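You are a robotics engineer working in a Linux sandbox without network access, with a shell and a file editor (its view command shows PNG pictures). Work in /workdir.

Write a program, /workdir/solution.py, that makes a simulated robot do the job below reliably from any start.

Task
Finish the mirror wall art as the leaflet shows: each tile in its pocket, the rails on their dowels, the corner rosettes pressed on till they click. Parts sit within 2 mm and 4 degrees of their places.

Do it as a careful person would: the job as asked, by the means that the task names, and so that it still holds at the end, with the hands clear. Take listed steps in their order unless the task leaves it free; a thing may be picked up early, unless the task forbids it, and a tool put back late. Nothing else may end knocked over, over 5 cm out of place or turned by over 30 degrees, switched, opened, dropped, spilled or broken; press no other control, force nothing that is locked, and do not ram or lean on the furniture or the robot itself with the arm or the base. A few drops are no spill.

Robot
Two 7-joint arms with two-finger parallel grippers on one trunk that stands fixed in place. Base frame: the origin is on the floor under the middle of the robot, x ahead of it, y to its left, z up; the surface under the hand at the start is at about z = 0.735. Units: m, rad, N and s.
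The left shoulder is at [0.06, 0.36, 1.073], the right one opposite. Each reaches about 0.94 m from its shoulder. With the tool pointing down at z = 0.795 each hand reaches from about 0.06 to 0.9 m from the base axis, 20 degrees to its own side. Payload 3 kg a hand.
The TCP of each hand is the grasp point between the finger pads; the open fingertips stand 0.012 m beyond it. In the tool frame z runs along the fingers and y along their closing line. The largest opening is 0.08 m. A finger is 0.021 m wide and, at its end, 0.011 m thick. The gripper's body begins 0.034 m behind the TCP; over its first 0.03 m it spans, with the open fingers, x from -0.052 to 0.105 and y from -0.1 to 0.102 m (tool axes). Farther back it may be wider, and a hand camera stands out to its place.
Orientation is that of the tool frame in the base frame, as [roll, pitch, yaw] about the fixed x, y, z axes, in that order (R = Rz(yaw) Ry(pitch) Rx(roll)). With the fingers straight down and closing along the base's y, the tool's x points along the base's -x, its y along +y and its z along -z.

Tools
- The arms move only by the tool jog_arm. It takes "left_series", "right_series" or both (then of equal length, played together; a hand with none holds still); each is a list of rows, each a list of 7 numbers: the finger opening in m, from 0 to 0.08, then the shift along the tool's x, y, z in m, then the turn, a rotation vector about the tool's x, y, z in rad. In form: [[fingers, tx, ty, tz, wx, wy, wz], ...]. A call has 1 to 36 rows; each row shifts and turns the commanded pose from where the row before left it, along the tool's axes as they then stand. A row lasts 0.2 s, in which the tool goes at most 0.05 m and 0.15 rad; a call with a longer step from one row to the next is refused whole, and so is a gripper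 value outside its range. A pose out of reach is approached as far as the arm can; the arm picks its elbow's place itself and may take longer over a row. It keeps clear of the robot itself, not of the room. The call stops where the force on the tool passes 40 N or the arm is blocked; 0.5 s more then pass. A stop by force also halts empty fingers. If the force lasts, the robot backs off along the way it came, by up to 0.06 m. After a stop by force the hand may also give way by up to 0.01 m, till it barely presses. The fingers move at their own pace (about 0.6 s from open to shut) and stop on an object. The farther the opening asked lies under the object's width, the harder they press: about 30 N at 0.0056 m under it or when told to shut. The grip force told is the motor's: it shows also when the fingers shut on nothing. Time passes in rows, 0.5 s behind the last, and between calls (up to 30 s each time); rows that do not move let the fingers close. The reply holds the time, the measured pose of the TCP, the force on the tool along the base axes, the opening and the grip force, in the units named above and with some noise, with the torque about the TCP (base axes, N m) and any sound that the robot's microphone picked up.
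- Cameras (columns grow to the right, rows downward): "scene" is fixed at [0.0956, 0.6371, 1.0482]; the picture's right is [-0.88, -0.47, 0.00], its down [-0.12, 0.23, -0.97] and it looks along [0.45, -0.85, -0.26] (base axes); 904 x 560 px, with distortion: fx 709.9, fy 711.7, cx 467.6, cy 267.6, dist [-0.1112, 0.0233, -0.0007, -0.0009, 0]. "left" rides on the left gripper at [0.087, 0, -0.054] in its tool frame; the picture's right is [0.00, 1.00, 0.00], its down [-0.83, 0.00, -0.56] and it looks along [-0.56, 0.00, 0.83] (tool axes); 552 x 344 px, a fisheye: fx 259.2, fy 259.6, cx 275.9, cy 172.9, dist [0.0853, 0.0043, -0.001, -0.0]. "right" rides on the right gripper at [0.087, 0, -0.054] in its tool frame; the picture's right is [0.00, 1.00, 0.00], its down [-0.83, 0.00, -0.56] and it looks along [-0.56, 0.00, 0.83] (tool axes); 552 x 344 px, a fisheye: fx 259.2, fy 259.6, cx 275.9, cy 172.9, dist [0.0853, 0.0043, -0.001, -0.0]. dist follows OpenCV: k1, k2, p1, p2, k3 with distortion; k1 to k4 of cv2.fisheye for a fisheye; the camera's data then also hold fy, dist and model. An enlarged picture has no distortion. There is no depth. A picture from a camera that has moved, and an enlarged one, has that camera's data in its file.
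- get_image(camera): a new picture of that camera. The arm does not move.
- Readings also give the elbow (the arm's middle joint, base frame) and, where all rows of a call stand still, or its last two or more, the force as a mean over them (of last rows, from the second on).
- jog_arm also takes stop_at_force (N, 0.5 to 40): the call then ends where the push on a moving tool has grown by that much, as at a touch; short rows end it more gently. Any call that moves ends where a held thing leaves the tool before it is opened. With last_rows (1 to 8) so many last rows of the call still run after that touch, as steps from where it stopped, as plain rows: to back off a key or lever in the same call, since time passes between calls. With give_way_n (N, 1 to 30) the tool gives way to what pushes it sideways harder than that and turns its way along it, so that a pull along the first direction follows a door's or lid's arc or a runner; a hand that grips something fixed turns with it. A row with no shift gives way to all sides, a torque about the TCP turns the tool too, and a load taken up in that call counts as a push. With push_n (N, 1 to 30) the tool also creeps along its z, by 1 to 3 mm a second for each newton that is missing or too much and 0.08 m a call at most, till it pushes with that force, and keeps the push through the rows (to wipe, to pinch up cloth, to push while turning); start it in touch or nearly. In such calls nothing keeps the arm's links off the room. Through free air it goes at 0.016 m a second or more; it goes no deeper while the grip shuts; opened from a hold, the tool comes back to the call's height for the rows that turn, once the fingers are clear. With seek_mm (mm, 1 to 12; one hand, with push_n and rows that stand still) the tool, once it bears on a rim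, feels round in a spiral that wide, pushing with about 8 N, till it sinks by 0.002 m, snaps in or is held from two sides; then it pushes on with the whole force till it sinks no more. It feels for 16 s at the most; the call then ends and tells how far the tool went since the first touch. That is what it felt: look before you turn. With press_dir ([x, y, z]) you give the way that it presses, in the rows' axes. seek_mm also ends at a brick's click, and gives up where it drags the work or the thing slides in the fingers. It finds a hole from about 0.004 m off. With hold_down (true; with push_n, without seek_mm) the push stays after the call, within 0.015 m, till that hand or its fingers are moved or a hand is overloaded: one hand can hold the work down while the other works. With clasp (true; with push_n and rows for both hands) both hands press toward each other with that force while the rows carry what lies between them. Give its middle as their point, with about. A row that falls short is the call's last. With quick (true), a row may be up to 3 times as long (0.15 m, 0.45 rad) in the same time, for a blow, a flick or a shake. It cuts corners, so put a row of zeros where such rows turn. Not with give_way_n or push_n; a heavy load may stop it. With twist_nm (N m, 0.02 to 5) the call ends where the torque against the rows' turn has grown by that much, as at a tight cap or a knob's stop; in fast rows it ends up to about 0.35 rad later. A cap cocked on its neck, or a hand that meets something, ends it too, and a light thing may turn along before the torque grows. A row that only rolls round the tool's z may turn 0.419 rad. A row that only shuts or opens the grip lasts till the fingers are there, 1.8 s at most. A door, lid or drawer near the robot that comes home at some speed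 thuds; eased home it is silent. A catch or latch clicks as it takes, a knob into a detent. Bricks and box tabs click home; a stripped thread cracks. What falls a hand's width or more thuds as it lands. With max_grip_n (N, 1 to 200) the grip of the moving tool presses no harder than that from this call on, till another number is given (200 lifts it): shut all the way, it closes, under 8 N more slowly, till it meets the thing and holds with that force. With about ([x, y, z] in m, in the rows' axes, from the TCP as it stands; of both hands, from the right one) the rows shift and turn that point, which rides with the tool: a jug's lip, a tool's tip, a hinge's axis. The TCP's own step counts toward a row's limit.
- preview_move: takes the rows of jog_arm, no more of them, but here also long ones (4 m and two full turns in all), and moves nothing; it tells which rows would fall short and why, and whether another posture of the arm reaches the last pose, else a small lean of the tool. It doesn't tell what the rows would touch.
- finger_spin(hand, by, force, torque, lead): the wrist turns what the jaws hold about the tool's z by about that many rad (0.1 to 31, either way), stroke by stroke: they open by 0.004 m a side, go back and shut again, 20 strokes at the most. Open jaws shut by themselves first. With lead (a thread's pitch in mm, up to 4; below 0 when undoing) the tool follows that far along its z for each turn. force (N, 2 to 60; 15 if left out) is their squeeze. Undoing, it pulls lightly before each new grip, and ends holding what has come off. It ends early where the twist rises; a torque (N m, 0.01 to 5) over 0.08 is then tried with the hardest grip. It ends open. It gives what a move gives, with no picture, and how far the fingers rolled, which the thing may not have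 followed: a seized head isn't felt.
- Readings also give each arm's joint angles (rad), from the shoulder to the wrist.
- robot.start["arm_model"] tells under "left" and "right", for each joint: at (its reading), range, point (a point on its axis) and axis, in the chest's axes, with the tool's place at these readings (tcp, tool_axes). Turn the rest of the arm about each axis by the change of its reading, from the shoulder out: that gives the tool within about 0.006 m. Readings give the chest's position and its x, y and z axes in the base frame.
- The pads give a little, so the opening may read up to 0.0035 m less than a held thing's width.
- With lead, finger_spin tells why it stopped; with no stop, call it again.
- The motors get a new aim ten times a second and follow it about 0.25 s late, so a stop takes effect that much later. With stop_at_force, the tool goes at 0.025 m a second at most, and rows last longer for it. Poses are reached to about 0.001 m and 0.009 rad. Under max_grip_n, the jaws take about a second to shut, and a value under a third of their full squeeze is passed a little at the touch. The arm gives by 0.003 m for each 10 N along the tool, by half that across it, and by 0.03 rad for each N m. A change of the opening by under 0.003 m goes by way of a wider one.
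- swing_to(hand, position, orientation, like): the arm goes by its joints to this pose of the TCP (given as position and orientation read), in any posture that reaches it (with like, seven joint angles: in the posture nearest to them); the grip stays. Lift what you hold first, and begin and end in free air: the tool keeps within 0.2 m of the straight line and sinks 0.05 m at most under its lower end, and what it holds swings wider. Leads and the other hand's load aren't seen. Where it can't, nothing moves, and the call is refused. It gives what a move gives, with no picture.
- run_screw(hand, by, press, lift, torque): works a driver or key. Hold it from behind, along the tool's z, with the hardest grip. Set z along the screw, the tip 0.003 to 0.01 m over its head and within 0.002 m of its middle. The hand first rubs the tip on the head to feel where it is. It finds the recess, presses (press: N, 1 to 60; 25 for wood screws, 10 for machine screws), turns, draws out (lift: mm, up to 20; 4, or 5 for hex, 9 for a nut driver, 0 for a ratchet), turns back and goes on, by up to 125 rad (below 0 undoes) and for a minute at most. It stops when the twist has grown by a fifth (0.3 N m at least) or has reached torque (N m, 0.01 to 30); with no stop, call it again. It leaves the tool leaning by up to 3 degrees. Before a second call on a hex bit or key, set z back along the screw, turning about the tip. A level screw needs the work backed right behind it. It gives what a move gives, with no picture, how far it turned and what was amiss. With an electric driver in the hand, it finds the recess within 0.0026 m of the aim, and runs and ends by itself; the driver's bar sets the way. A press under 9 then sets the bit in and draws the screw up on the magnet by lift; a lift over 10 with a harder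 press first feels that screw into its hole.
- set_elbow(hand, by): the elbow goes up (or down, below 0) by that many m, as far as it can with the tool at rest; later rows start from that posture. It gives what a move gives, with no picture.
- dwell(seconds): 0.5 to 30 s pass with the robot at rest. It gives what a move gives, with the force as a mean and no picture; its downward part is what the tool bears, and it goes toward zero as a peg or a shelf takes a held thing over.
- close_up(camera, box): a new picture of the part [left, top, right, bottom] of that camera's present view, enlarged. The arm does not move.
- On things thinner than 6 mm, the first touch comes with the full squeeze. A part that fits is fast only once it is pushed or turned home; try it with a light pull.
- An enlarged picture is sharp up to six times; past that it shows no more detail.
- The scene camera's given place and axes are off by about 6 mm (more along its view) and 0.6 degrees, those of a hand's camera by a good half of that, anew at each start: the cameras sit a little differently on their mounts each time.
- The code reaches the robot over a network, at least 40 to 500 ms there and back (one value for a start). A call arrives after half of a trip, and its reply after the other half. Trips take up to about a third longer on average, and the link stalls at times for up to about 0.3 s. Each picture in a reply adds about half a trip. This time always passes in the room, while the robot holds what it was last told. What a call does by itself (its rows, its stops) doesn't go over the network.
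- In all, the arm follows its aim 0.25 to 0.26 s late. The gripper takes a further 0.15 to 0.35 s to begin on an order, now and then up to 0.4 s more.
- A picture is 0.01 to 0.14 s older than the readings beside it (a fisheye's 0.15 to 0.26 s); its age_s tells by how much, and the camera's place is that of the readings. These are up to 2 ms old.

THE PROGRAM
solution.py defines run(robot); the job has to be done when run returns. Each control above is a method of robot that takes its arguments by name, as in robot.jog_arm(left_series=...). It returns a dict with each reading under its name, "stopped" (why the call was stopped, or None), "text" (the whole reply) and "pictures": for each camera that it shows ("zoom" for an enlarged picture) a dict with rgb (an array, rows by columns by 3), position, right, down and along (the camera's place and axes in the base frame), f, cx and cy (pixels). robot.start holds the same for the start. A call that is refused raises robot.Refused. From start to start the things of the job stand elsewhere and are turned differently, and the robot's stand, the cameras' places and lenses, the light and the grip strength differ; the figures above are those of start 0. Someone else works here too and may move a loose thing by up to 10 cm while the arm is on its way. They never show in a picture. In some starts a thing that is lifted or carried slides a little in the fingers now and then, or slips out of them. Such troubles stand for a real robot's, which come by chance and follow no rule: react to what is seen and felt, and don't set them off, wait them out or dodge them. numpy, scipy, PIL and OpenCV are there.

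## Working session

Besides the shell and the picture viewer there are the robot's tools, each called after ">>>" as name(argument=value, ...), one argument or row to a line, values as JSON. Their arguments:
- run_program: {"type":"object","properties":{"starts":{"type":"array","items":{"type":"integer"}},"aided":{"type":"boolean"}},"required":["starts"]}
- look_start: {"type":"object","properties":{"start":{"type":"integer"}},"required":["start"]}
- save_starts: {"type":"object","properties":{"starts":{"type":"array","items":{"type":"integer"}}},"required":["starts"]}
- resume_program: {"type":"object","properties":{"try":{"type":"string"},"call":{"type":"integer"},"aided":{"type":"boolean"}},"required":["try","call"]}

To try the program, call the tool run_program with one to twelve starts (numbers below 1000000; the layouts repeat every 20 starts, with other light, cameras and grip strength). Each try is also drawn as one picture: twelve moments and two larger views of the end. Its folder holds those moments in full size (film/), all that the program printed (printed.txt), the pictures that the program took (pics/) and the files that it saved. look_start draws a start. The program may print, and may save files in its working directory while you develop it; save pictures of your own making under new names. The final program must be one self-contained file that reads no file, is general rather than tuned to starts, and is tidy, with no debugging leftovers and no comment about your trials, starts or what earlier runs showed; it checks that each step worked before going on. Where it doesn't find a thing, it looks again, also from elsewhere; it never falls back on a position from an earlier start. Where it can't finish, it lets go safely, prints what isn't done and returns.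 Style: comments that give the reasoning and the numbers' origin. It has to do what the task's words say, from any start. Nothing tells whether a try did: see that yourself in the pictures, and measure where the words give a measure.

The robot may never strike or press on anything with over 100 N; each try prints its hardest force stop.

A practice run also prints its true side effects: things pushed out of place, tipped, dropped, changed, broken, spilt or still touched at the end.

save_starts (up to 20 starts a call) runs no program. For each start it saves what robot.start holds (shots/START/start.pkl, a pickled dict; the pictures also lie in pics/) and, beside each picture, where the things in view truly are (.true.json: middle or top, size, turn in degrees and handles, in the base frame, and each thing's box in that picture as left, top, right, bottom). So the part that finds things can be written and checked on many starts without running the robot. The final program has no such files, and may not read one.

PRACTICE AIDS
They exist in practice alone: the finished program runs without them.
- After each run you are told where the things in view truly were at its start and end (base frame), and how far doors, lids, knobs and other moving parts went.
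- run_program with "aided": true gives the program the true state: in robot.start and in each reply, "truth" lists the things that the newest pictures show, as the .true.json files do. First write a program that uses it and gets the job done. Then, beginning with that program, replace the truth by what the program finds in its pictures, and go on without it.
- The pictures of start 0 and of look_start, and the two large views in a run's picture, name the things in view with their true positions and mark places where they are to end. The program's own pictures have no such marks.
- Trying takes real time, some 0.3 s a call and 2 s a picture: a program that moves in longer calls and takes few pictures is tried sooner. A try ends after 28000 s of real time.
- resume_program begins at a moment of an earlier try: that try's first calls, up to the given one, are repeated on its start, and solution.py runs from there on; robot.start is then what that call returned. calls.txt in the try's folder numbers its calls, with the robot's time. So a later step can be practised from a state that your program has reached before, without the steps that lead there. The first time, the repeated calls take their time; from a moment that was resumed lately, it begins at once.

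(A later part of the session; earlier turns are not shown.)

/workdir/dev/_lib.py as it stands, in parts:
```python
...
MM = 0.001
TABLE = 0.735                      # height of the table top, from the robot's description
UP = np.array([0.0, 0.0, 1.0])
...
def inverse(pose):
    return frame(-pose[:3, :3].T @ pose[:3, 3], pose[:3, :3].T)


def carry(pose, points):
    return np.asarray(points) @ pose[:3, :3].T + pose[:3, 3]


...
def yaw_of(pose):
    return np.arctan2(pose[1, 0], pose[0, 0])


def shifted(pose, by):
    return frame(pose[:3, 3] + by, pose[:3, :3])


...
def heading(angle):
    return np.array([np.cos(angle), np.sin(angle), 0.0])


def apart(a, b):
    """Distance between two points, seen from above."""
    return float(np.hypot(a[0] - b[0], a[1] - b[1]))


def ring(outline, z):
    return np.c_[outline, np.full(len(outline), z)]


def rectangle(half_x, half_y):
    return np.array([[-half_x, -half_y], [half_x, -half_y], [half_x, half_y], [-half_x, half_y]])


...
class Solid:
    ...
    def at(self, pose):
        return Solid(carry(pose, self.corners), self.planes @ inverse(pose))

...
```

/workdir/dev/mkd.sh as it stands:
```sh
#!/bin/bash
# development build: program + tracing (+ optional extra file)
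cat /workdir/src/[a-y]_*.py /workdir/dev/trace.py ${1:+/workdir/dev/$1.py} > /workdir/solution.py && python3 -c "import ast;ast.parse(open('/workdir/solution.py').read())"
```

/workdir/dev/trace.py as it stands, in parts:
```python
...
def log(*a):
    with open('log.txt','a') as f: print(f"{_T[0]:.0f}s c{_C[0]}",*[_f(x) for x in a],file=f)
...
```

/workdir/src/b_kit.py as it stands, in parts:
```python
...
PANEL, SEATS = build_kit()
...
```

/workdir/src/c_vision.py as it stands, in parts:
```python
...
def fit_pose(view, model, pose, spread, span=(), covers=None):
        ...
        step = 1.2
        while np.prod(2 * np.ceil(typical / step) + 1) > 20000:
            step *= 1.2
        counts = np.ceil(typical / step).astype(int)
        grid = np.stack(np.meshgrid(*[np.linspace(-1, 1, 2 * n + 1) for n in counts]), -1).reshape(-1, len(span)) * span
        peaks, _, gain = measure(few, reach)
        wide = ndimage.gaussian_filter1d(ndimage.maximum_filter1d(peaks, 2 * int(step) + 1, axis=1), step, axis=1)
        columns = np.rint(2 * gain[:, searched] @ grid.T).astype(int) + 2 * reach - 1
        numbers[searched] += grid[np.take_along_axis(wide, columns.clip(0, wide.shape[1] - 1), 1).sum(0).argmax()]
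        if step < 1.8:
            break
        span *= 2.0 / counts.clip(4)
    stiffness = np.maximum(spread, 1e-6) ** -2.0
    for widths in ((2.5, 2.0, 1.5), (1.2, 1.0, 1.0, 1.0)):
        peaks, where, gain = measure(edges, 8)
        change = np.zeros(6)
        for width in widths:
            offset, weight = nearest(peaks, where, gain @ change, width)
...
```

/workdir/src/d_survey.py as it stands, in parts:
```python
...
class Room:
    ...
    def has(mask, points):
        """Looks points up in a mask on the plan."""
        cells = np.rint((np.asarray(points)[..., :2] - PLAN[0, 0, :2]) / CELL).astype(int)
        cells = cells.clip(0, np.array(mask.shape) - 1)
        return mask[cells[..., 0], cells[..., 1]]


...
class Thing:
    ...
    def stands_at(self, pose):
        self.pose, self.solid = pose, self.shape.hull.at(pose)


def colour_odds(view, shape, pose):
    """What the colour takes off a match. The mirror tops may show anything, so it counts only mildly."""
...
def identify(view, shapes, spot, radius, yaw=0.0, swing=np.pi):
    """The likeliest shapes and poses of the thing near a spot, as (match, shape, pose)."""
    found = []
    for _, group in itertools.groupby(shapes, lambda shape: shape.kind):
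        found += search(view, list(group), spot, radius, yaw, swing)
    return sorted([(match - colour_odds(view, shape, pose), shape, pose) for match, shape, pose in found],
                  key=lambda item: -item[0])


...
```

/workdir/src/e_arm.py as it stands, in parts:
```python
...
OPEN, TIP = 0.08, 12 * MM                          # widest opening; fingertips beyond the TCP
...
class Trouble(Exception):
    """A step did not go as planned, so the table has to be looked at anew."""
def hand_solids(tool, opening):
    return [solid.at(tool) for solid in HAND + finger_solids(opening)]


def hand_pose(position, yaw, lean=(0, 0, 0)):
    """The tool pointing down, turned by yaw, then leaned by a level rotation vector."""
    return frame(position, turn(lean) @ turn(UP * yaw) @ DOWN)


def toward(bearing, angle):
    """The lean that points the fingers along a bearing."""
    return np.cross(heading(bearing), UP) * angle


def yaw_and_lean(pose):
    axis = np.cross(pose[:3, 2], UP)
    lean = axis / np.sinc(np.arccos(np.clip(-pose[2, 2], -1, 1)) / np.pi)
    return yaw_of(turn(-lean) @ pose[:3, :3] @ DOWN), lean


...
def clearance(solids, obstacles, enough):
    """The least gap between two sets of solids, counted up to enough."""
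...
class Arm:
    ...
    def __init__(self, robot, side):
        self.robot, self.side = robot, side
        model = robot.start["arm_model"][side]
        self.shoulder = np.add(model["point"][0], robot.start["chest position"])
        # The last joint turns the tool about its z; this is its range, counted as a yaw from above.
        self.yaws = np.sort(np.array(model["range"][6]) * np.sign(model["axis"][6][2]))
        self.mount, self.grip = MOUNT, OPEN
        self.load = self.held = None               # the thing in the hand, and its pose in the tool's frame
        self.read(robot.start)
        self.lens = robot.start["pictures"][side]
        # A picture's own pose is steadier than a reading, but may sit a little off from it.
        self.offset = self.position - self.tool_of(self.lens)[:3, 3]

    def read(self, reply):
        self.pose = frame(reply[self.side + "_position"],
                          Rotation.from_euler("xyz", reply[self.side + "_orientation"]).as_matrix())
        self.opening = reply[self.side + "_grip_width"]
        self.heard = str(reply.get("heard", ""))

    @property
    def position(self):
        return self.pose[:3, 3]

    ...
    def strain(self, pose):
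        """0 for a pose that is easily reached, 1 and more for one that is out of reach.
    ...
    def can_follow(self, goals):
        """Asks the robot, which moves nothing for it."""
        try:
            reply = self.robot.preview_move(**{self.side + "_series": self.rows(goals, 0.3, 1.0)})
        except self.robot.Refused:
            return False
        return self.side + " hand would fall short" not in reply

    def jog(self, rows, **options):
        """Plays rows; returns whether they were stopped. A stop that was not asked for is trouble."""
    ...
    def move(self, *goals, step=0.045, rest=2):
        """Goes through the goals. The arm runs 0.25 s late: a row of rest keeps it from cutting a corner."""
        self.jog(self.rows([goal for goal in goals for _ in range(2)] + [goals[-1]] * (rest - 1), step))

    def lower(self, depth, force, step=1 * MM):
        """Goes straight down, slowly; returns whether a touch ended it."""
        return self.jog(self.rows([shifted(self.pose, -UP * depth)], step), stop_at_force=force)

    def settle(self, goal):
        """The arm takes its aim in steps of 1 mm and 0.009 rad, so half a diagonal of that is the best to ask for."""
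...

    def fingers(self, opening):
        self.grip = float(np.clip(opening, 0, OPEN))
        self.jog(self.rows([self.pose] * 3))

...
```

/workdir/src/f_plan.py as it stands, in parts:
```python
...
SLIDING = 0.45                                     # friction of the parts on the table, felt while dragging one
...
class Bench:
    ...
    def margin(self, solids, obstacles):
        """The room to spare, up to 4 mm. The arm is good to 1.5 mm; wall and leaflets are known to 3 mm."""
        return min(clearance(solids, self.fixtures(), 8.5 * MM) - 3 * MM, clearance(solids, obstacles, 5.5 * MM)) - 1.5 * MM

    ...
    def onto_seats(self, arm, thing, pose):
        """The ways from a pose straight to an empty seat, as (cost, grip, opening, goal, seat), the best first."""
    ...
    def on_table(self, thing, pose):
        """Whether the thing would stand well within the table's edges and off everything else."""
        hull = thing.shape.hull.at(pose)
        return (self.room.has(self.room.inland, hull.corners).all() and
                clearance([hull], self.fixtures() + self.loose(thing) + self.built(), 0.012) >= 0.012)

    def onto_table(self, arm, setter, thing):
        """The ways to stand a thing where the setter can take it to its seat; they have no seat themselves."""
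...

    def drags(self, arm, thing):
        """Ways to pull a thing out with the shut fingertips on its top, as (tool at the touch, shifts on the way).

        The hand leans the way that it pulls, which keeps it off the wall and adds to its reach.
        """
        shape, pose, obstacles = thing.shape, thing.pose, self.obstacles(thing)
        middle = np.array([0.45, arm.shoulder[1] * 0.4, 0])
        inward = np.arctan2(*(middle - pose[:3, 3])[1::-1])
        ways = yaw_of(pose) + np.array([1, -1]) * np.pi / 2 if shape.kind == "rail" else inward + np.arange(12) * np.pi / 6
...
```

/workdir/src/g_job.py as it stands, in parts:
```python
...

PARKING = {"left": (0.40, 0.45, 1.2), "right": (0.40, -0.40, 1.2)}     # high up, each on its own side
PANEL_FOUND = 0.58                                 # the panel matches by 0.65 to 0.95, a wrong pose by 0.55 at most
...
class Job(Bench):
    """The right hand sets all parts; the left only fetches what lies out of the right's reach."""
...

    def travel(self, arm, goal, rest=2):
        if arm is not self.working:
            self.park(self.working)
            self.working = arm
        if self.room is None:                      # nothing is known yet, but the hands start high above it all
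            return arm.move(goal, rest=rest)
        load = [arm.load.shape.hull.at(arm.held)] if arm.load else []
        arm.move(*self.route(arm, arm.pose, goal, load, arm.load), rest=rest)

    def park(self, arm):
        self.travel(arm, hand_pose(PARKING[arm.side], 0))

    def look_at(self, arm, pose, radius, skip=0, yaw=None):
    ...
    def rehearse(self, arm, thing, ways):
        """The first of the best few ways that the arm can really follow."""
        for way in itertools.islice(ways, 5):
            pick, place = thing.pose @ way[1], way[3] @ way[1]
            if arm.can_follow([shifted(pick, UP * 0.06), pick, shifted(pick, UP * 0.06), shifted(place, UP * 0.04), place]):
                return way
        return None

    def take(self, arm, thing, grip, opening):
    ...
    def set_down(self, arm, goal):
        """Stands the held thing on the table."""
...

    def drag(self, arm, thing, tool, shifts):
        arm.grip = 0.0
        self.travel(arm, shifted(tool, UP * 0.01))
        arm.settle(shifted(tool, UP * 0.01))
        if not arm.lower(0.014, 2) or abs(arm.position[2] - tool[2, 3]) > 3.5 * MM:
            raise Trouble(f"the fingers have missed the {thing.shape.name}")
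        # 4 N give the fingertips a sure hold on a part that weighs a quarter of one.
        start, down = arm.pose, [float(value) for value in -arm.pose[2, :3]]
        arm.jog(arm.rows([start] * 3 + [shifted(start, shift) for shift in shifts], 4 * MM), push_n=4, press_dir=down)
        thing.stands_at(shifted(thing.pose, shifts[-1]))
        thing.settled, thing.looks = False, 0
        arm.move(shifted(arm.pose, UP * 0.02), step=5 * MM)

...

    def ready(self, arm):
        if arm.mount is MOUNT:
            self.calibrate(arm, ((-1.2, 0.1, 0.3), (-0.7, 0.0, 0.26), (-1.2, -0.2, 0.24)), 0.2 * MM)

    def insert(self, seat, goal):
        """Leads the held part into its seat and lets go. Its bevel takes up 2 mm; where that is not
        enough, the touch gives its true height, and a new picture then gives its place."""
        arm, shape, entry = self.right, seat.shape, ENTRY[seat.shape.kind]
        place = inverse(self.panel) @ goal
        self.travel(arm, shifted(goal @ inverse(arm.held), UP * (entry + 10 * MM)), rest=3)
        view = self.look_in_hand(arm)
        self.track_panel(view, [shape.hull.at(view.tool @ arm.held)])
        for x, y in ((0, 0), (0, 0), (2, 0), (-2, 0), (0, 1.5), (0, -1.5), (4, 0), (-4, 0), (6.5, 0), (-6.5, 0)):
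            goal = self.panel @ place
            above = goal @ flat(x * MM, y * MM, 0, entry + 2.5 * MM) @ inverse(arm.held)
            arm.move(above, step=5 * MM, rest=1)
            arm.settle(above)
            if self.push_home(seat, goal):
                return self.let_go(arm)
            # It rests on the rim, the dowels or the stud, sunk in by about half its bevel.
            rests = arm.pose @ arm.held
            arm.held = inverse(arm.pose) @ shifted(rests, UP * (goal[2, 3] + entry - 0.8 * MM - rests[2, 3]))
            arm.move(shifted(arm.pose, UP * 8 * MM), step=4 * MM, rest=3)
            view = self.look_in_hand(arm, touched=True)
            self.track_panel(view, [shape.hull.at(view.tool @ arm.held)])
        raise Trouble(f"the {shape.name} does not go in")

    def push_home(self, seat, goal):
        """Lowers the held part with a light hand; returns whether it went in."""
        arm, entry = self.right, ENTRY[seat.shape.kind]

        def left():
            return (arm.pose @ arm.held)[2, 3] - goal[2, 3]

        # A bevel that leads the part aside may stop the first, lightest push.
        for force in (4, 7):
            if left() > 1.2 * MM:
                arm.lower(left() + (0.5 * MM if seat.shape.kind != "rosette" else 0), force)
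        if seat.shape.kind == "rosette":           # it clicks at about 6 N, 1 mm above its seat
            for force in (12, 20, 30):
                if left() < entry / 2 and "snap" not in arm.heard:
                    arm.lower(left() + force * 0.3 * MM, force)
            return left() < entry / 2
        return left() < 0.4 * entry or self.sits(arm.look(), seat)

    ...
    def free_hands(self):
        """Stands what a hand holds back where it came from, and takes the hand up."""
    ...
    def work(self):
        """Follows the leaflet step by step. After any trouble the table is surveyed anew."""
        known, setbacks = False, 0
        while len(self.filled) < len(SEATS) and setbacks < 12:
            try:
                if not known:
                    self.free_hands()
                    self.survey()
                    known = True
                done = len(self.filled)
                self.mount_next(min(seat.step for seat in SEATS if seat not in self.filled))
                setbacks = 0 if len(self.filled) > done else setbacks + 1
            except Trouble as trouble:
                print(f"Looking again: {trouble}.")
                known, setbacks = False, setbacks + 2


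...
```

View /workdir/runs/018_start22/film.png

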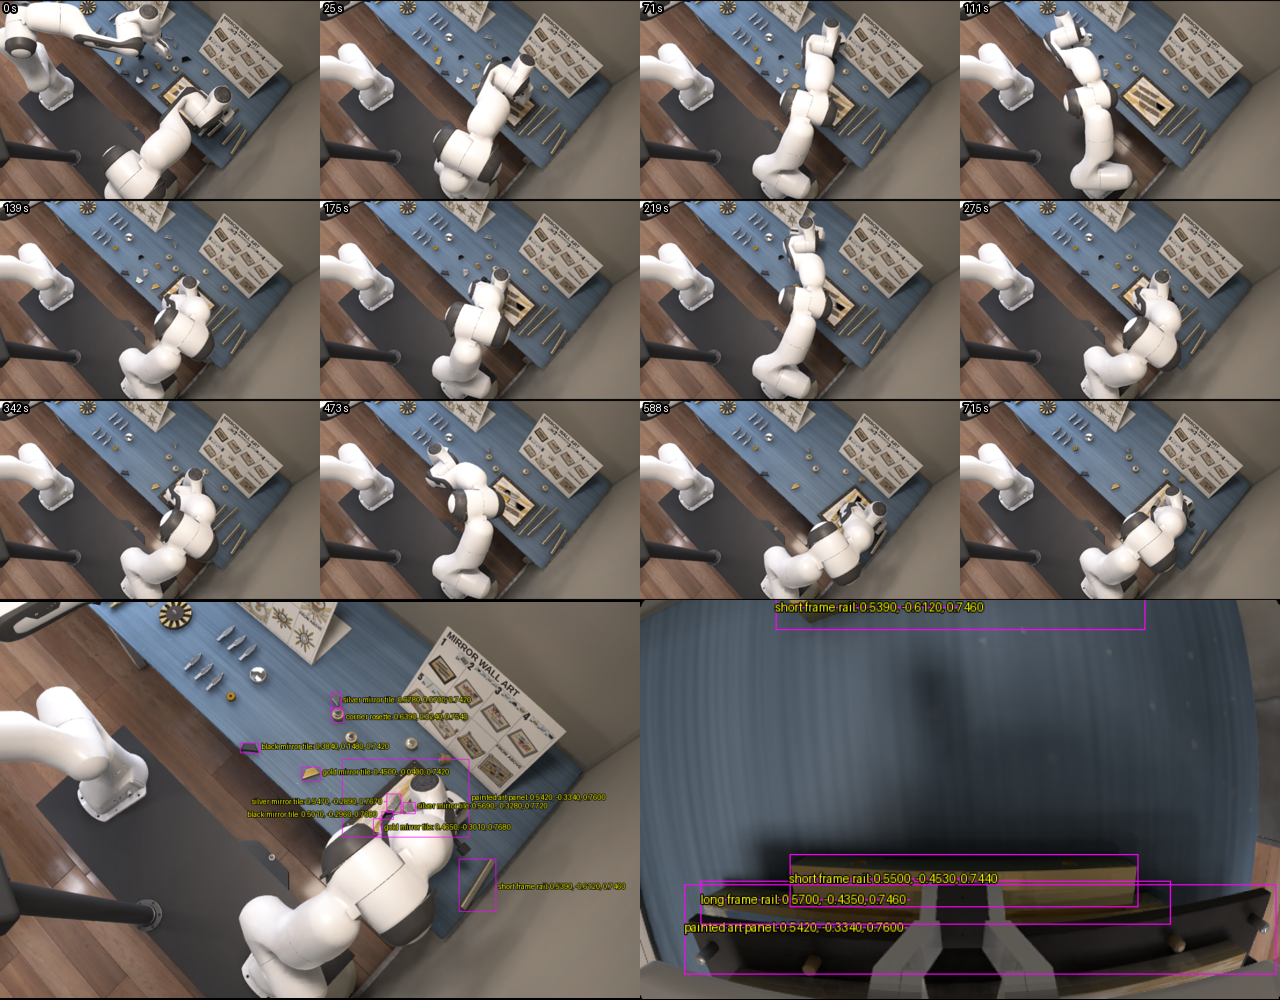

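```bash
cd /workdir
cd dev; cat > an24.py <<'E'
import re,ast,numpy as np,sys
for run in sys.argv[1:]:
    rows=[]
    for l in open(f'../runs/{run}/joints.txt'):
        if 'right' not in l: continue
        c=int(l.split()[0]); p,q,e=[np.array(ast.literal_eval(x)) for x in re.findall(r'\[.*?\]',l)]
        s=np.array([.06,-.36,1.073]); w=p[:3]/1e3+[0,0,.207]
        n=(w-s)/np.linalg.norm(w-s); side=np.cross([0,0,1],n); side/=np.linalg.norm(side); up=np.cross(n,side)
        rows.append((c,p,q,e,np.arctan2((e-s)@side,(e-s)@up)))
    last=None
    for c,p,q,e,sw in rows:
        if last is None or np.abs(p-last).max()>40: print(c,p.round().astype(int).tolist(),'q1,2,3,4,7',q[[0,1,2,3,6]].round(1).tolist(),'ey',e[1].round(2),'sw',sw.round(2))
        last=p
E
python3 an24.py 017_start22 | awk 'NR>12' | head -120
```

```text
24 [697, -70, 858, -120] q1,2,3,4,7 [0.3, 0.8, 0.2, 1.5, -0.5] ey -0.27 sw -0.13
27 [707, -51, 783, 150] q1,2,3,4,7 [0.5, 0.9, -0.1, 1.4, 0.9] ey -0.22 sw 0.08
35 [536, -317, 785, -79] q1,2,3,4,7 [-0.2, 0.4, 0.3, 2.4, -1.4] ey -0.39 sw -0.15
44 [536, -318, 904, -79] q1,2,3,4,7 [-0.1, 0.1, 0.3, 2.5, -1.2] ey -0.35 sw -0.01
46 [417, 241, 861, -121] q1,2,3,4,7 [0.8, 1.0, 0.4, 1.2, 0.2] ey -0.13 sw -0.39
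49 [413, 238, 781, -151] q1,2,3,4,7 [0.8, 0.9, 0.3, 1.6, 0.8] ey -0.14 sw -0.3
58 [515, -219, 782, -79] q1,2,3,4,7 [-0.3, 0.5, 0.5, 2.4, -1.0] ey -0.38 sw -0.27
66 [516, -222, 903, -79] q1,2,3,4,7 [-0.2, 0.1, 0.6, 2.4, -1.0] ey -0.34 sw -0.04
68 [412, 59, 858, -130] q1,2,3,4,7 [0.3, 0.6, 0.6, 2.0, 0.2] ey -0.25 sw -0.35
71 [410, 54, 783, -83] q1,2,3,4,7 [0.2, 0.6, 0.6, 2.2, -0.3] ey -0.27 sw -0.44
76 [506, -171, 785, 101] q1,2,3,4,7 [0.3, 0.4, 0.1, 2.4, 1.9] ey -0.29 sw -0.04
84 [483, -147, 901, 135] q1,2,3,4,7 [0.2, 0.1, 0.2, 2.5, 1.1] ey -0.32 sw -0.02
86 [479, 66, 858, -135] q1,2,3,4,7 [0.4, 0.6, 0.4, 1.8, 0.2] ey -0.23 sw -0.28
89 [474, 61, 783, -129] q1,2,3,4,7 [0.4, 0.6, 0.4, 2.0, 0.2] ey -0.24 sw -0.29
98 [526, -272, 784, -79] q1,2,3,4,7 [-0.4, 0.4, 0.5, 2.4, -1.2] ey -0.4 sw -0.26
106 [524, -273, 904, -79] q1,2,3,4,7 [-0.3, 0.1, 0.6, 2.5, -1.1] ey -0.35 sw -0.05
108 [698, 92, 842, -144] q1,2,3,4,7 [0.3, 1.0, 0.4, 1.3, 0.3] ey -0.24 sw -0.43
110 [530, 162, 860, -132] q1,2,3,4,7 [0.5, 1.0, 0.5, 1.1, 0.2] ey -0.17 sw -0.42
120 [746, 126, 773, -168] q1,2,3,4,7 [0.6, 1.2, -0.1, 1.1, 1.2] ey -0.17 sw 0.03
123 [689, 112, 764, -168] q1,2,3,4,7 [0.8, 1.1, -0.3, 1.4, 1.5] ey -0.15 sw 0.23
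125 [661, 93, 855, -143] q1,2,3,4,7 [0.3, 1.0, 0.5, 1.2, 0.2] ey -0.23 sw -0.43
128 [689, 111, 783, 114] q1,2,3,4,7 [0.6, 1.2, 0.1, 0.9, 1.8] ey -0.17 sw -0.14
133 [565, -249, 783, -79] q1,2,3,4,7 [-0.5, 0.6, 0.6, 2.3, -1.0] ey -0.42 sw -0.41
140 [565, -252, 904, -79] q1,2,3,4,7 [-0.4, 0.3, 0.7, 2.3, -1.0] ey -0.37 sw -0.14
142 [563, 42, 860, -141] q1,2,3,4,7 [0.2, 0.8, 0.6, 1.5, 0.2] ey -0.26 sw -0.48
145 [560, 37, 781, -103] q1,2,3,4,7 [0.1, 0.9, 0.7, 1.8, -0.2] ey -0.29 sw -0.57
152 [548, -168, 784, 101] q1,2,3,4,7 [0.2, 0.5, 0.1, 2.3, 1.9] ey -0.3 sw -0.09
160 [524, -142, 899, 136] q1,2,3,4,7 [0.1, 0.2, 0.3, 2.3, 1.1] ey -0.32 sw -0.07
163 [528, 155, 782, -17] q1,2,3,4,7 [0.3, 1.0, 0.7, 1.5, -1.6] ey -0.23 sw -0.67
174 [554, -204, 783, -79] q1,2,3,4,7 [-0.3, 0.5, 0.5, 2.3, -1.0] ey -0.38 sw -0.34
181 [556, -209, 902, -79] q1,2,3,4,7 [-0.2, 0.2, 0.6, 2.3, -1.0] ey -0.35 sw -0.11
183 [455, -38, 860, -141] q1,2,3,4,7 [0.1, 0.4, 0.6, 2.1, 0.2] ey -0.3 sw -0.27
185 [709, 42, 855, -148] q1,2,3,4,7 [0.3, 1.0, 0.4, 1.2, 0.2] ey -0.24 sw -0.4
188 [736, 62, 782, 28] q1,2,3,4,7 [0.1, 1.3, 0.7, 1.2, -2.6] ey -0.27 sw -0.92
197 [681, 71, 771, 28] q1,2,3,4,7 [0.1, 1.2, 0.7, 1.4, -2.5] ey -0.29 sw -0.85
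203 [672, 52, 858, -111] q1,2,3,4,7 [0.3, 1.0, 0.5, 1.2, -0.4] ey -0.24 sw -0.39
206 [452, -41, 782, -28] q1,2,3,4,7 [-0.2, 0.6, 0.7, 2.3, -1.4] ey -0.34 sw -0.5
216 [493, -324, 784, -79] q1,2,3,4,7 [-0.6, 0.4, 0.5, 2.5, -1.2] ey -0.43 sw -0.28
222 [493, -326, 903, -79] q1,2,3,4,7 [-0.6, -0.0, 0.7, 2.6, -1.2] ey -0.34 sw 0.04
224 [390, 155, 858, -123] q1,2,3,4,7 [0.4, 0.8, 0.8, 1.7, 0.3] ey -0.21 sw -0.53
227 [680, 70, 786, -153] q1,2,3,4,7 [0.3, 1.1, 0.5, 1.2, 0.4] ey -0.23 sw -0.55
237 [485, -283, 783, -79] q1,2,3,4,7 [-0.7, 0.5, 0.7, 2.5, -0.9] ey -0.45 sw -0.41
244 [485, -284, 905, -79] q1,2,3,4,7 [-0.9, -0.1, 1.1, 2.6, -1.2] ey -0.33 sw 0.07
249 [387, 151, 784, -54] q1,2,3,4,7 [0.3, 0.8, 0.7, 1.9, -0.7] ey -0.22 sw -0.55
258 [477, -239, 785, 101] q1,2,3,4,7 [0.2, 0.3, 0.1, 2.6, 1.7] ey -0.32 sw -0.04
273 [476, -238, 903, 101] q1,2,3,4,7 [-0.0, -0.0, 0.3, 2.6, 1.2] ey -0.34 sw -0.01
275 [514, -419, 936, 172] q1,2,3,4,7 [-0.2, 0.1, 0.1, 2.3, 0.0] ey -0.38 sw -0.01
277 [481, -450, 927, -154] q1,2,3,4,7 [-0.2, -0.1, 0.1, 2.6, -0.6] ey -0.37 sw 0.0
280 [533, -426, 790, -180] q1,2,3,4,7 [-0.2, 0.4, 0.0, 2.5, -0.1] ey -0.39 sw -0.03
286 [424, -245, 787, -91] q1,2,3,4,7 [-0.1, 0.3, 0.3, 2.7, -1.0] ey -0.35 sw -0.12
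294 [406, -245, 945, 179] q1,2,3,4,7 [-0.2, -0.2, 0.5, 2.6, 0.1] ey -0.32 sw 0.1
296 [551, -470, 936, 167] q1,2,3,4,7 [-0.4, 0.2, 0.2, 2.1, 0.0] ey -0.4 sw -0.04
298 [513, -494, 927, -158] q1,2,3,4,7 [-0.5, 0.0, 0.2, 2.4, -0.6] ey -0.39 sw -0.01
301 [566, -473, 788, 175] q1,2,3,4,7 [-0.4, 0.5, 0.2, 2.3, 0.0] ey -0.44 sw -0.11
313 [616, -247, 788, -91] q1,2,3,4,7 [-0.3, 0.6, 0.5, 2.1, -1.0] ey -0.4 sw -0.34
334 [598, -244, 944, 179] q1,2,3,4,7 [-0.2, 0.3, 0.4, 1.9, 0.3] ey -0.36 sw -0.14
336 [516, -507, 929, 124] q1,2,3,4,7 [-0.4, 0.1, 0.1, 2.4, 0.6] ey -0.39 sw -0.01
339 [546, -566, 781, 90] q1,2,3,4,7 [-0.2, 0.5, -0.2, 2.3, 1.6] ey -0.43 sw 0.08
341 [537, -484, 751, 90] q1,2,3,4,7 [-0.0, 0.5, -0.2, 2.4, 1.8] ey -0.39 sw 0.11
344 [529, -463, 935, 168] q1,2,3,4,7 [-0.3, 0.1, 0.1, 2.2, 0.0] ey -0.39 sw -0.01
346 [494, -487, 928, -158] q1,2,3,4,7 [-0.4, -0.0, 0.1, 2.5, -0.6] ey -0.38 sw 0.01
348 [581, -392, 1095, 180] q1,2,3,4,7 [-0.3, -0.0, 0.2, 2.0, -0.1] ey -0.36 sw 0.01
350 [582, -144, 1099, -180] q1,2,3,4,7 [-0.0, 0.1, 0.4, 1.9, 0.4] ey -0.33 sw -0.04
352 [585, 158, 1101, 180] q1,2,3,4,7 [0.5, 0.8, 0.5, 0.8, 0.9] ey -0.19 sw -0.47
354 [421, 156, 1076, -180] q1,2,3,4,7 [0.3, 0.5, 0.7, 1.5, 1.0] ey -0.24 sw -0.42
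356 [420, -143, 1077, 180] q1,2,3,4,7 [-0.1, -0.2, 0.5, 2.2, 0.3] ey -0.32 sw 0.09
358 [424, -393, 1079, 180] q1,2,3,4,7 [-0.3, -0.3, 0.2, 2.3, -0.1] ey -0.34 sw 0.06
360 [499, -246, 964, -180] q1,2,3,4,7 [-0.1, 0.0, 0.3, 2.3, 0.2] ey -0.34 sw -0.02
362 [499, -487, 927, 125] q1,2,3,4,7 [-0.4, -0.0, 0.1, 2.5, 0.6] ey -0.38 sw -0.01
365 [535, -546, 781, 89] q1,2,3,4,7 [-0.2, 0.5, -0.2, 2.4, 1.6] ey -0.42 sw 0.07
368 [529, -464, 749, 89] q1,2,3,4,7 [-0.0, 0.5, -0.2, 2.4, 1.8] ey -0.38 sw 0.1
371 [520, -441, 935, 170] q1,2,3,4,7 [-0.2, 0.1, 0.1, 2.3, 0.0] ey -0.38 sw -0.01
373 [483, -469, 929, -156] q1,2,3,4,7 [-0.3, -0.1, 0.0, 2.5, -0.6] ey -0.37 sw 0.01
375 [603, -434, 1097, -180] q1,2,3,4,7 [-0.2, 0.0, 0.1, 1.9, -0.1] ey -0.37 sw 0.0
377 [602, -187, 1097, -180] q1,2,3,4,7 [0.0, 0.1, 0.3, 1.8, 0.3] ey -0.33 sw -0.04
379 [602, 118, 1095, 180] q1,2,3,4,7 [0.5, 0.7, 0.4, 1.0, 0.8] ey -0.21 sw -0.3
381 [446, 113, 1078, -180] q1,2,3,4,7 [0.3, 0.4, 0.5, 1.6, 0.9] ey -0.26 sw -0.3
383 [444, -184, 1078, -180] q1,2,3,4,7 [0.0, -0.2, 0.3, 2.2, 0.3] ey -0.33 sw 0.05
385 [442, -436, 1080, -180] q1,2,3,4,7 [-0.2, -0.2, 0.0, 2.3, -0.2] ey -0.36 sw 0.0
387 [496, -247, 964, 180] q1,2,3,4,7 [0.0, 0.0, 0.2, 2.3, 0.2] ey -0.34 sw -0.01
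389 [497, -473, 928, 127] q1,2,3,4,7 [-0.2, -0.0, -0.0, 2.5, 0.6] ey -0.38 sw 0.01
392 [529, -519, 788, 178] q1,2,3,4,7 [-0.4, 0.4, 0.0, 2.4, -0.2] ey -0.43 sw -0.02
398 [518, -382, 786, 179] q1,2,3,4,7 [-0.2, 0.4, 0.1, 2.5, 0.0] ey -0.38 sw -0.05
413 [520, -389, 907, -91] q1,2,3,4,7 [-0.2, 0.0, 0.2, 2.5, -1.1] ey -0.36 sw 0.01
415 [558, -528, 979, 78] q1,2,3,4,7 [-0.3, 0.1, -0.1, 2.3, 1.3] ey -0.39 sw -0.0
418 [537, -618, 783, 98] q1,2,3,4,7 [0.5, 0.8, -0.9, 2.3, 2.1] ey -0.29 sw 0.75
421 [523, -534, 757, 98] q1,2,3,4,7 [0.8, 0.9, -0.9, 2.5, 1.8] ey -0.2 sw 0.89
424 [493, -478, 928, 126] q1,2,3,4,7 [0.7, -0.0, -1.0, 2.5, 0.6] ey -0.39 sw -0.04
428 [618, -391, 1096, 180] q1,2,3,4,7 [0.8, 0.1, -0.8, 1.9, -0.1] ey -0.34 sw 0.09
430 [613, -141, 1096, -180] q1,2,3,4,7 [1.0, 0.2, -0.7, 1.7, 0.3] ey -0.28 sw 0.16
432 [615, 147, 1098, -180] q1,2,3,4,7 [0.8, 1.0, -0.4, 0.4, 0.7] ey -0.15 sw -0.39
434 [455, 162, 1080, -180] q1,2,3,4,7 [1.1, 0.5, -0.3, 1.3, 0.7] ey -0.17 sw 0.06
436 [458, -142, 1077, -180] q1,2,3,4,7 [0.9, -0.1, -0.5, 2.1, 0.4] ey -0.35 sw -0.07
438 [455, -389, 1079, 180] q1,2,3,4,7 [0.7, -0.3, -0.7, 2.2, 0.1] ey -0.43 sw -0.25
440 [497, -248, 962, 180] q1,2,3,4,7 [0.9, 0.0, -0.6, 2.3, 0.2] ey -0.34 sw 0.0
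442 [550, -522, 981, 78] q1,2,3,4,7 [0.5, 0.0, -0.9, 2.3, 1.3] ey -0.38 sw 0.04
445 [531, -612, 781, 98] q1,2,3,4,7 [0.6, 0.8, -0.9, 2.4, 1.3] ey -0.27 sw 0.77
448 [515, -531, 751, 98] q1,2,3,4,7 [0.8, 0.9, -0.8, 2.5, 1.5] ey -0.21 sw 0.86
451 [485, -473, 928, 126] q1,2,3,4,7 [0.8, -0.1, -1.1, 2.5, 0.7] ey -0.41 sw -0.11
455 [577, -412, 1101, 180] q1,2,3,4,7 [1.0, -0.1, -1.0, 2.0, -0.0] ey -0.39 sw -0.09
457 [573, -167, 1094, -180] q1,2,3,4,7 [1.1, 0.1, -0.8, 1.9, 0.3] ey -0.32 sw 0.04
459 [579, 139, 1098, -180] q1,2,3,4,7 [1.1, 0.7, -0.5, 1.0, 0.6] ey -0.16 sw 0.29
461 [415, 134, 1078, 180] q1,2,3,4,7 [1.3, 0.4, -0.5, 1.6, 0.7] ey -0.2 sw 0.11
463 [416, -162, 1078, 180] q1,2,3,4,7 [1.1, -0.3, -0.6, 2.3, 0.5] ey -0.4 sw -0.18
465 [420, -414, 1076, -180] q1,2,3,4,7 [0.9, -0.5, -0.9, 2.3, 0.2] ey -0.49 sw -0.46
467 [495, -249, 965, 180] q1,2,3,4,7 [1.1, 0.0, -0.9, 2.3, 0.2] ey -0.34 sw 0.0
469 [484, -524, 980, 118] q1,2,3,4,7 [0.7, -0.2, -1.1, 2.4, 0.8] ey -0.44 sw -0.23
472 [523, -606, 781, 97] q1,2,3,4,7 [0.5, 0.7, -0.8, 2.4, 1.1] ey -0.29 sw 0.69
478 [506, -527, 751, 97] q1,2,3,4,7 [0.7, 0.8, -0.8, 2.5, 1.2] ey -0.23 sw 0.76
481 [494, -506, 936, 162] q1,2,3,4,7 [0.6, 0.1, -0.9, 2.3, -0.1] ey -0.36 sw 0.13
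483 [478, -465, 927, 127] q1,2,3,4,7 [0.6, -0.1, -0.9, 2.6, 0.7] ey -0.4 sw -0.09
485 [623, -423, 1099, 180] q1,2,3,4,7 [0.7, 0.1, -0.8, 1.9, -0.2] ey -0.35 sw 0.11
487 [624, -172, 1095, 180] q1,2,3,4,7 [0.9, 0.2, -0.7, 1.8, 0.2] ey -0.29 sw 0.14
489 [620, 122, 1100, -180] q1,2,3,4,7 [0.9, 0.8, -0.4, 0.8, 0.6] ey -0.16 sw 0.26
491 [461, 129, 1077, -180] q1,2,3,4,7 [1.1, 0.5, -0.4, 1.4, 0.7] ey -0.19 sw 0.09
493 [459, -173, 1076, 180] q1,2,3,4,7 [1.1, -0.1, -0.7, 2.1, 0.4] ey -0.37 sw -0.11
495 [464, -425, 1077, -180] q1,2,3,4,7 [0.8, -0.3, -0.9, 2.2, 0.1] ey -0.43 sw -0.25
497 [497, -245, 964, 180] q1,2,3,4,7 [1.0, 0.0, -0.8, 2.3, 0.2] ey -0.33 sw 0.01
499 [531, -529, 928, 80] q1,2,3,4,7 [0.7, 0.2, -1.0, 2.4, 1.1] ey -0.35 sw 0.16
502 [519, -592, 781, 97] q1,2,3,4,7 [0.4, 0.7, -0.7, 2.4, 0.8] ey -0.31 sw 0.55
```

```bash
cd /workdir; cat > dev/ed.py <<'E'
def rep(path,*pairs):
    path='/workdir/src/'+path; s=open(path).read()
    for a,b in zip(pairs[::2],pairs[1::2]):
        assert s.count(a)==1,(s.count(a),a)
        s=s.replace(a,b)
    open(path,'w').write(s)
def cut(path,a,b,new):
    "replace from the start of a up to the start of b (b None: to the end)"
    path='/workdir/src/'+path; s=open(path).read()
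    assert s.count(a)==1,(s.count(a),a)
    i=s.index(a); k=len(s) if b is None else s.index(b,i+1)
    open(path,'w').write(s[:i]+new+s[k:])
E
cd dev; python3 - <<'E'
from ed import *
rep('c_vision.py','''        numbers[searched] += grid[np.take_along_axis(wide, columns.clip(0, wide.shape[1] - 1), 1).sum(0).argmax()]
''','''        scores = np.take_along_axis(wide, columns.clip(0, wide.shape[1] - 1), 1).mean(0)
        # Along edges whose ends are out of sight all places score alike; there the nearest wins.
        numbers[searched] += grid[(scores - 0.02 * np.linalg.norm(grid / span, axis=1)).argmax()]
''')
rep('d_survey.py','''    return sorted([(match - colour_odds(view, shape, pose), shape, pose) for match, shape, pose in found],
                  key=lambda item: -item[0])''','''    # A short rail's edges fit a long rail as well, but a long one's fit a short rail only by two thirds.
    return sorted([(match - colour_odds(view, shape, pose) + 0.1 * (shape.name == "long rail"), shape, pose)
                   for match, shape, pose in found], key=lambda item: -item[0])''')
rep('e_arm.py','''        self.heard = str(reply.get("heard", ""))
''','''        self.joints = reply[self.side + "_joint angles"]
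        self.clicked |= "snap" in str(reply.get("heard"))
''','''        self.read(robot.start)
''','''        self.clicked = False
        self.read(robot.start)
''','''    def fingers(self, opening):''','''    def untwist(self):
        """Takes the posture with the elbow on top, at the same pose. The hand strays meanwhile."""
        angles = Rotation.from_matrix(self.pose[:3, :3]).as_euler("xyz")
        self.read(self.robot.swing_to(hand=self.side, position=self.position.tolist(), orientation=angles.tolist(),
                                      like=[0.0, -0.3, 0.0, 2.3, 0.0, 1.2, 0.0]))

    def fingers(self, opening):''')
rep('f_plan.py','''        return (self.room.has(self.room.inland, hull.corners).all() and''','''        return (self.room.has(self.room.inland, carry(pose, 0.7 * thing.shape.corners)).all() and''')
cut('f_plan.py','    def drags(',None,'''    def touches(self, arm, thing, way):
        """The poses at which the lowest edge of the shut fingertips lies on a thing, ready to pull it along a way.

        The table's friction tips it forward, so the edge presses behind its middle. On a rail the edge
        lies lengthwise, and the hand leans away from the wall.
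        """
        shape, obstacles, top = thing.shape, self.obstacles(thing), carry(thing.pose, UP * thing.shape.height)
        if shape.kind == "rail":
            share = np.sin(way - yaw_of(thing.pose))
            back = yaw_of(thing.pose) - np.sign(share) * np.pi / 2
            behind = SLIDING * shape.height * abs(share) - 3.5 * MM        # the force's line stays in the foot's inner half
            spots = [top + heading(back) * behind + thing.pose[:3, 0] * along for along in (0, 0.055, -0.055)]
            postures = itertools.product((0.3, 0.5, 0.7, 0.85, 0.95), (back, back + np.pi), [back])
        else:
            spots = [top - heading(way) * (4 * MM if shape.kind == "tile" else 11 * MM)]
            postures = [(lean, yaw, yaw + quarter * np.pi / 2) for lean in (0.2, 0.45, 0.7)
                        for yaw in arm.bearing(top) + np.arange(12) * np.pi / 6 for quarter in range(4)]
        for (lean, yaw, bearing), spot in itertools.product(postures, spots):
            tool = hand_pose((0, 0, 0), yaw, toward(bearing, lean))
            tips = carry(tool, ring(rectangle(10.5 * MM, 11 * MM), TIP))
            tool = shifted(tool, spot - tips[tips[:, 2].argsort()[:2]].mean(0))
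            if arm.strain(tool) < 0.9 and self.margin(hand_solids(tool, 0), obstacles) > -2 * MM:
                yield tool

    def drags(self, arm, setter, thing):
        """Ways to pull a thing toward the open, as (tool at the touch, shift); first those after which it can be set."""
        shape, pose, obstacles = thing.shape, thing.pose, self.obstacles(thing)
        inward = (0.45, -0.15, TABLE) - pose[:3, 3]
        ways = np.arange(16) * np.pi / 8
        if shape.kind == "rail":
            inward = pose[:3, 1] * (pose[:3, 1] @ inward)
            ways = yaw_of(pose) + np.radians(np.outer((1, -1), (90, 50, 130, 30, 150, 15, 165)).ravel())
        pulls = sorted(itertools.product(ways, (0.1, 0.075, 0.05, 0.03)), key=lambda pull: -pull[1] * heading(pull[0]) @ inward)
        touches = functools.lru_cache(lambda way: list(self.touches(arm, thing, way)))
        for settable, (way, length) in itertools.product((True, False), pulls):
            shifts = np.outer(np.arange(length, 0.005, -0.01), heading(way))
            end = shifted(pose, shifts[0])
            if any(clearance([shape.hull.at(shifted(pose, shift))], obstacles[:-1], 0.01) < 4 * MM for shift in shifts):
                continue
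            if settable != bool(self.on_table(thing, end) and self.onto_seats(setter, thing, end)):
                continue
            if not settable and (shifts[0] @ inward <= 0 or not self.room.has(self.room.inland, end[:3, 3])):
                continue
            for tool in touches(way):
                if all(arm.strain(shifted(tool, shift)) < 0.9 and
                       self.margin(hand_solids(shifted(tool, shift), 0), obstacles) > -2 * MM for shift in shifts[::2]):
                    yield tool, shifts[0]
                    break
''')
cut('g_job.py','    def drag(self','    def ready(','''    def drag(self, arm, thing, tool, shift):
        arm.grip = 0.0
        self.travel(arm, shifted(tool, UP * 0.01))
        arm.settle(shifted(tool, UP * 0.01))
        if not arm.lower(0.016, 2) or abs(arm.position[2] - tool[2, 3]) > 4 * MM:
            raise Trouble(f"the fingers have missed the {thing.shape.name}")
        # The arm's steps make the push waver by 3 N, so it takes about 10 N to keep a steady hold.
        start, down = arm.pose, [float(value) for value in -arm.pose[2, :3]]
        arm.jog(arm.rows([start] * 4 + [shifted(start, shift)], 4 * MM), push_n=10, press_dir=down)
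        thing.stands_at(shifted(thing.pose, shift))
        thing.settled, thing.looks = False, 0
        arm.move(shifted(arm.pose, UP * 0.02), step=5 * MM)

    def bring_near(self, thing):
        """Moves a thing that can't go straight to its seat: by a grasp if there is one, else by a pull."""
        for arm in (self.right, self.left):
            self.turn_to(arm)
            way = self.rehearse(arm, thing, self.onto_table(arm, self.right, thing))
            if way:
                self.ready(arm)
                self.take(arm, thing, *way[1:3])
                return self.set_down(arm, way[3])
            for tool, shift in itertools.islice(self.drags(arm, self.right, thing), 8):
                if arm.can_follow([shifted(tool, UP * 0.05), tool, shifted(tool, shift)]):
                    return self.drag(arm, thing, tool, shift)
        raise Trouble(f"the {thing.shape.name} is out of the hands' reach")

''')
rep('g_job.py','''        if arm is not self.working:
            self.park(self.working)
            self.working = arm
        if self.room is None: ''','''        self.turn_to(arm)
        if self.room is None: ''','''    def travel(self, arm''','''    def turn_to(self, arm):
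        """One arm works at a time; the other keeps out of its way."""
        if arm is not self.working:
            self.park(self.working)
            self.working = arm

    def travel(self, arm''','''        self.travel(arm, hand_pose(PARKING[arm.side], 0))
''','''        """Over many moves the upper arm twists, which would at last throw the elbow against the wall."""
        self.travel(arm, hand_pose(PARKING[arm.side], 0))
        if abs(arm.joints[2]) > 0.3:
            arm.untwist()
''','"right": (0.40, -0.40, 1.2)}','"right": (0.42, -0.3, 1.15)}',
'''            try:
                if not known:
                    self.free_hands()
''','''            try:
                if not known:
                    self.free_hands()
                if abs(self.right.joints[2]) > 0.5:
                    self.park(self.right)
                if not known:
''','''"snap" not in arm.heard''','not arm.clicked','''        place = inverse(self.panel) @ goal
''','''        place, arm.clicked = inverse(self.panel) @ goal, False
''')
E
cat > xrails.py <<'E'
SEATS[:]=[s for s in SEATS if s.step>=5]
_drag=Job.drag
def drag(self,arm,thing,tool,shift):
    def truth():
        r=arm.robot.get_image(camera='scene'); c=[t for t in r.get('truth',[]) if thing.shape.kind in t['name']]
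        t=min(c,key=lambda t:apart(t['centre'],thing.spot)); return t['centre'],t['yaw'],t['tilt']
    log('lean',np.linalg.norm(yaw_and_lean(tool)[1]),self.margin(hand_solids(tool,0),self.obstacles(thing))*1e3,truth()); _drag(self,arm,thing,tool,shift); log('  dragged',truth())
Job.drag=drag
E
./mkd.sh xrails
```

```text
(no output)
```

>>> run_program(
  starts=[22,24],
  aided=true,
)

```text
start 22: the program ran to its end; ended at 502 s after 223 calls; force stops 0; side effects: none; picture: runs/019_start22/film.png
truly, at the start (base frame, m): painted art panel middle [0.52, -0.246, 0.745], turned -91.0 degrees; gold mirror tile middle [0.56, 0.038, 0.742], turned 77.0 degrees; black mirror tile middle [0.526, 0.158, 0.742], turned -17.0 degrees; silver mirror tile middle [0.743, 0.126, 0.742], turned 119.0 degrees; silver mirror tile middle [0.409, 0.055, 0.742], turned 97.0 degrees; gold mirror tile middle [0.415, 0.238, 0.742], turned -152.0 degrees; silver mirror tile middle [0.473, 0.059, 0.742], turned -129.0 degrees; black mirror tile middle [0.709, -0.053, 0.742], turned 150.0 degrees; black mirror tile middle [0.39, 0.152, 0.742], turned 126.0 degrees; silver mirror tile middle [0.732, 0.06, 0.742], turned -153.0 degrees; gold mirror tile middle [0.45, -0.041, 0.742], turned -28.0 degrees; long frame rail middle [0.532, -0.424, 0.746], turned 0.0 degrees; long frame rail middle [0.567, -0.473, 0.746], turned -5.0 degrees; short frame rail middle [0.546, -0.556, 0.746], turned 0.0 degrees; short frame rail middle [0.539, -0.612, 0.746], turned 8.0 degrees; corner rosette middle [0.639, 0.024, 0.754], turned 89.0 degrees
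truly, at the end (base frame, m): painted art panel middle [0.521, -0.246, 0.745], turned -91.0 degrees; gold mirror tile middle [0.56, 0.038, 0.742], turned 77.0 degrees; black mirror tile middle [0.526, 0.158, 0.742], turned -17.0 degrees; silver mirror tile middle [0.743, 0.126, 0.742], turned 119.0 degrees; silver mirror tile middle [0.409, 0.055, 0.742], turned 97.0 degrees; gold mirror tile middle [0.415, 0.238, 0.742], turned -152.0 degrees; silver mirror tile middle [0.473, 0.059, 0.742], turned -129.0 degrees; black mirror tile middle [0.709, -0.053, 0.742], turned 150.0 degrees; black mirror tile middle [0.39, 0.152, 0.742], turned 126.0 degrees; silver mirror tile middle [0.732, 0.06, 0.742], turned -153.0 degrees; gold mirror tile middle [0.45, -0.041, 0.742], turned -28.0 degrees; long frame rail middle [0.425, -0.244, 0.755], turned 89.0 degrees; long frame rail middle [0.617, -0.248, 0.755], turned 89.0 degrees; short frame rail middle [0.546, -0.537, 0.746], turned -1.0 degrees; short frame rail middle [0.539, -0.612, 0.746], turned 8.0 degrees; corner rosette middle [0.639, 0.024, 0.754], turned 89.0 degrees
Looking again: the long rail is not in the hand.
Looking again: the fingers have missed the short rail.
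Looking again: the fingers have missed the short rail.
Looking again: the fingers have missed the short rail.
Looking again: the fingers have missed the short rail.
Looking again: the fingers have missed the short rail.
Looking again: the fingers have missed the short rail.
Not done: short rail, short rail, rosette, rosette, rosette, rosette

start 24: the program ran to its end; ended at 519 s after 285 calls; force stops 0; side effects: none; picture: runs/019_start24/film.png
truly, at the start (base frame, m): painted art panel middle [0.355, -0.243, 0.745], turned -87.0 degrees; gold mirror tile middle [0.607, 0.153, 0.742], turned 65.0 degrees; black mirror tile middle [0.513, -0.06, 0.742], turned -76.0 degrees; silver mirror tile middle [0.479, 0.216, 0.742], turned -27.0 degrees; silver mirror tile middle [0.29, 0.064, 0.742], turned 80.0 degrees; gold mirror tile middle [0.285, -0.013, 0.742], turned -89.0 degrees; silver mirror tile middle [0.417, 0.018, 0.742], turned -55.0 degrees; black mirror tile middle [0.347, 0.188, 0.742], turned -111.0 degrees; black mirror tile middle [0.505, 0.152, 0.742], turned 35.0 degrees; silver mirror tile middle [0.429, 0.164, 0.742], turned -9.0 degrees; gold mirror tile middle [0.349, -0.006, 0.742], turned -88.0 degrees; long frame rail middle [0.361, -0.434, 0.746], turned 3.0 degrees; long frame rail middle [0.422, -0.508, 0.746], turned -1.0 degrees; short frame rail middle [0.312, -0.623, 0.746], turned 3.0 degrees; short frame rail middle [0.428, -0.563, 0.746], turned 5.0 degrees; corner rosette middle [0.578, -0.104, 0.754], turned -129.0 degrees
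truly, at the end (base frame, m): painted art panel middle [0.355, -0.243, 0.745], turned -87.0 degrees; gold mirror tile middle [0.607, 0.153, 0.742], turned 65.0 degrees; black mirror tile middle [0.513, -0.06, 0.742], turned -76.0 degrees; silver mirror tile middle [0.479, 0.216, 0.742], turned -27.0 degrees; silver mirror tile middle [0.29, 0.064, 0.742], turned 80.0 degrees; gold mirror tile middle [0.285, -0.013, 0.742], turned -89.0 degrees; silver mirror tile middle [0.417, 0.018, 0.742], turned -55.0 degrees; black mirror tile middle [0.347, 0.188, 0.742], turned -111.0 degrees; black mirror tile middle [0.505, 0.152, 0.742], turned 35.0 degrees; silver mirror tile middle [0.429, 0.164, 0.742], turned -9.0 degrees; gold mirror tile middle [0.349, -0.006, 0.742], turned -88.0 degrees; long frame rail middle [0.451, -0.238, 0.755], turned 93.0 degrees; long frame rail middle [0.427, -0.515, 0.746], turned -3.0 degrees; short frame rail middle [0.312, -0.623, 0.746], turned 3.0 degrees; short frame rail middle [0.428, -0.563, 0.746], turned 5.0 degrees; corner rosette middle [0.578, -0.104, 0.754], turned -129.0 degrees
Looking again: something is in the way of the fingers at the long rail.
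Looking again: something is in the way of the fingers at the long rail.
Not done: long rail, short rail, short rail, rosette, rosette, rosette, rosette
```

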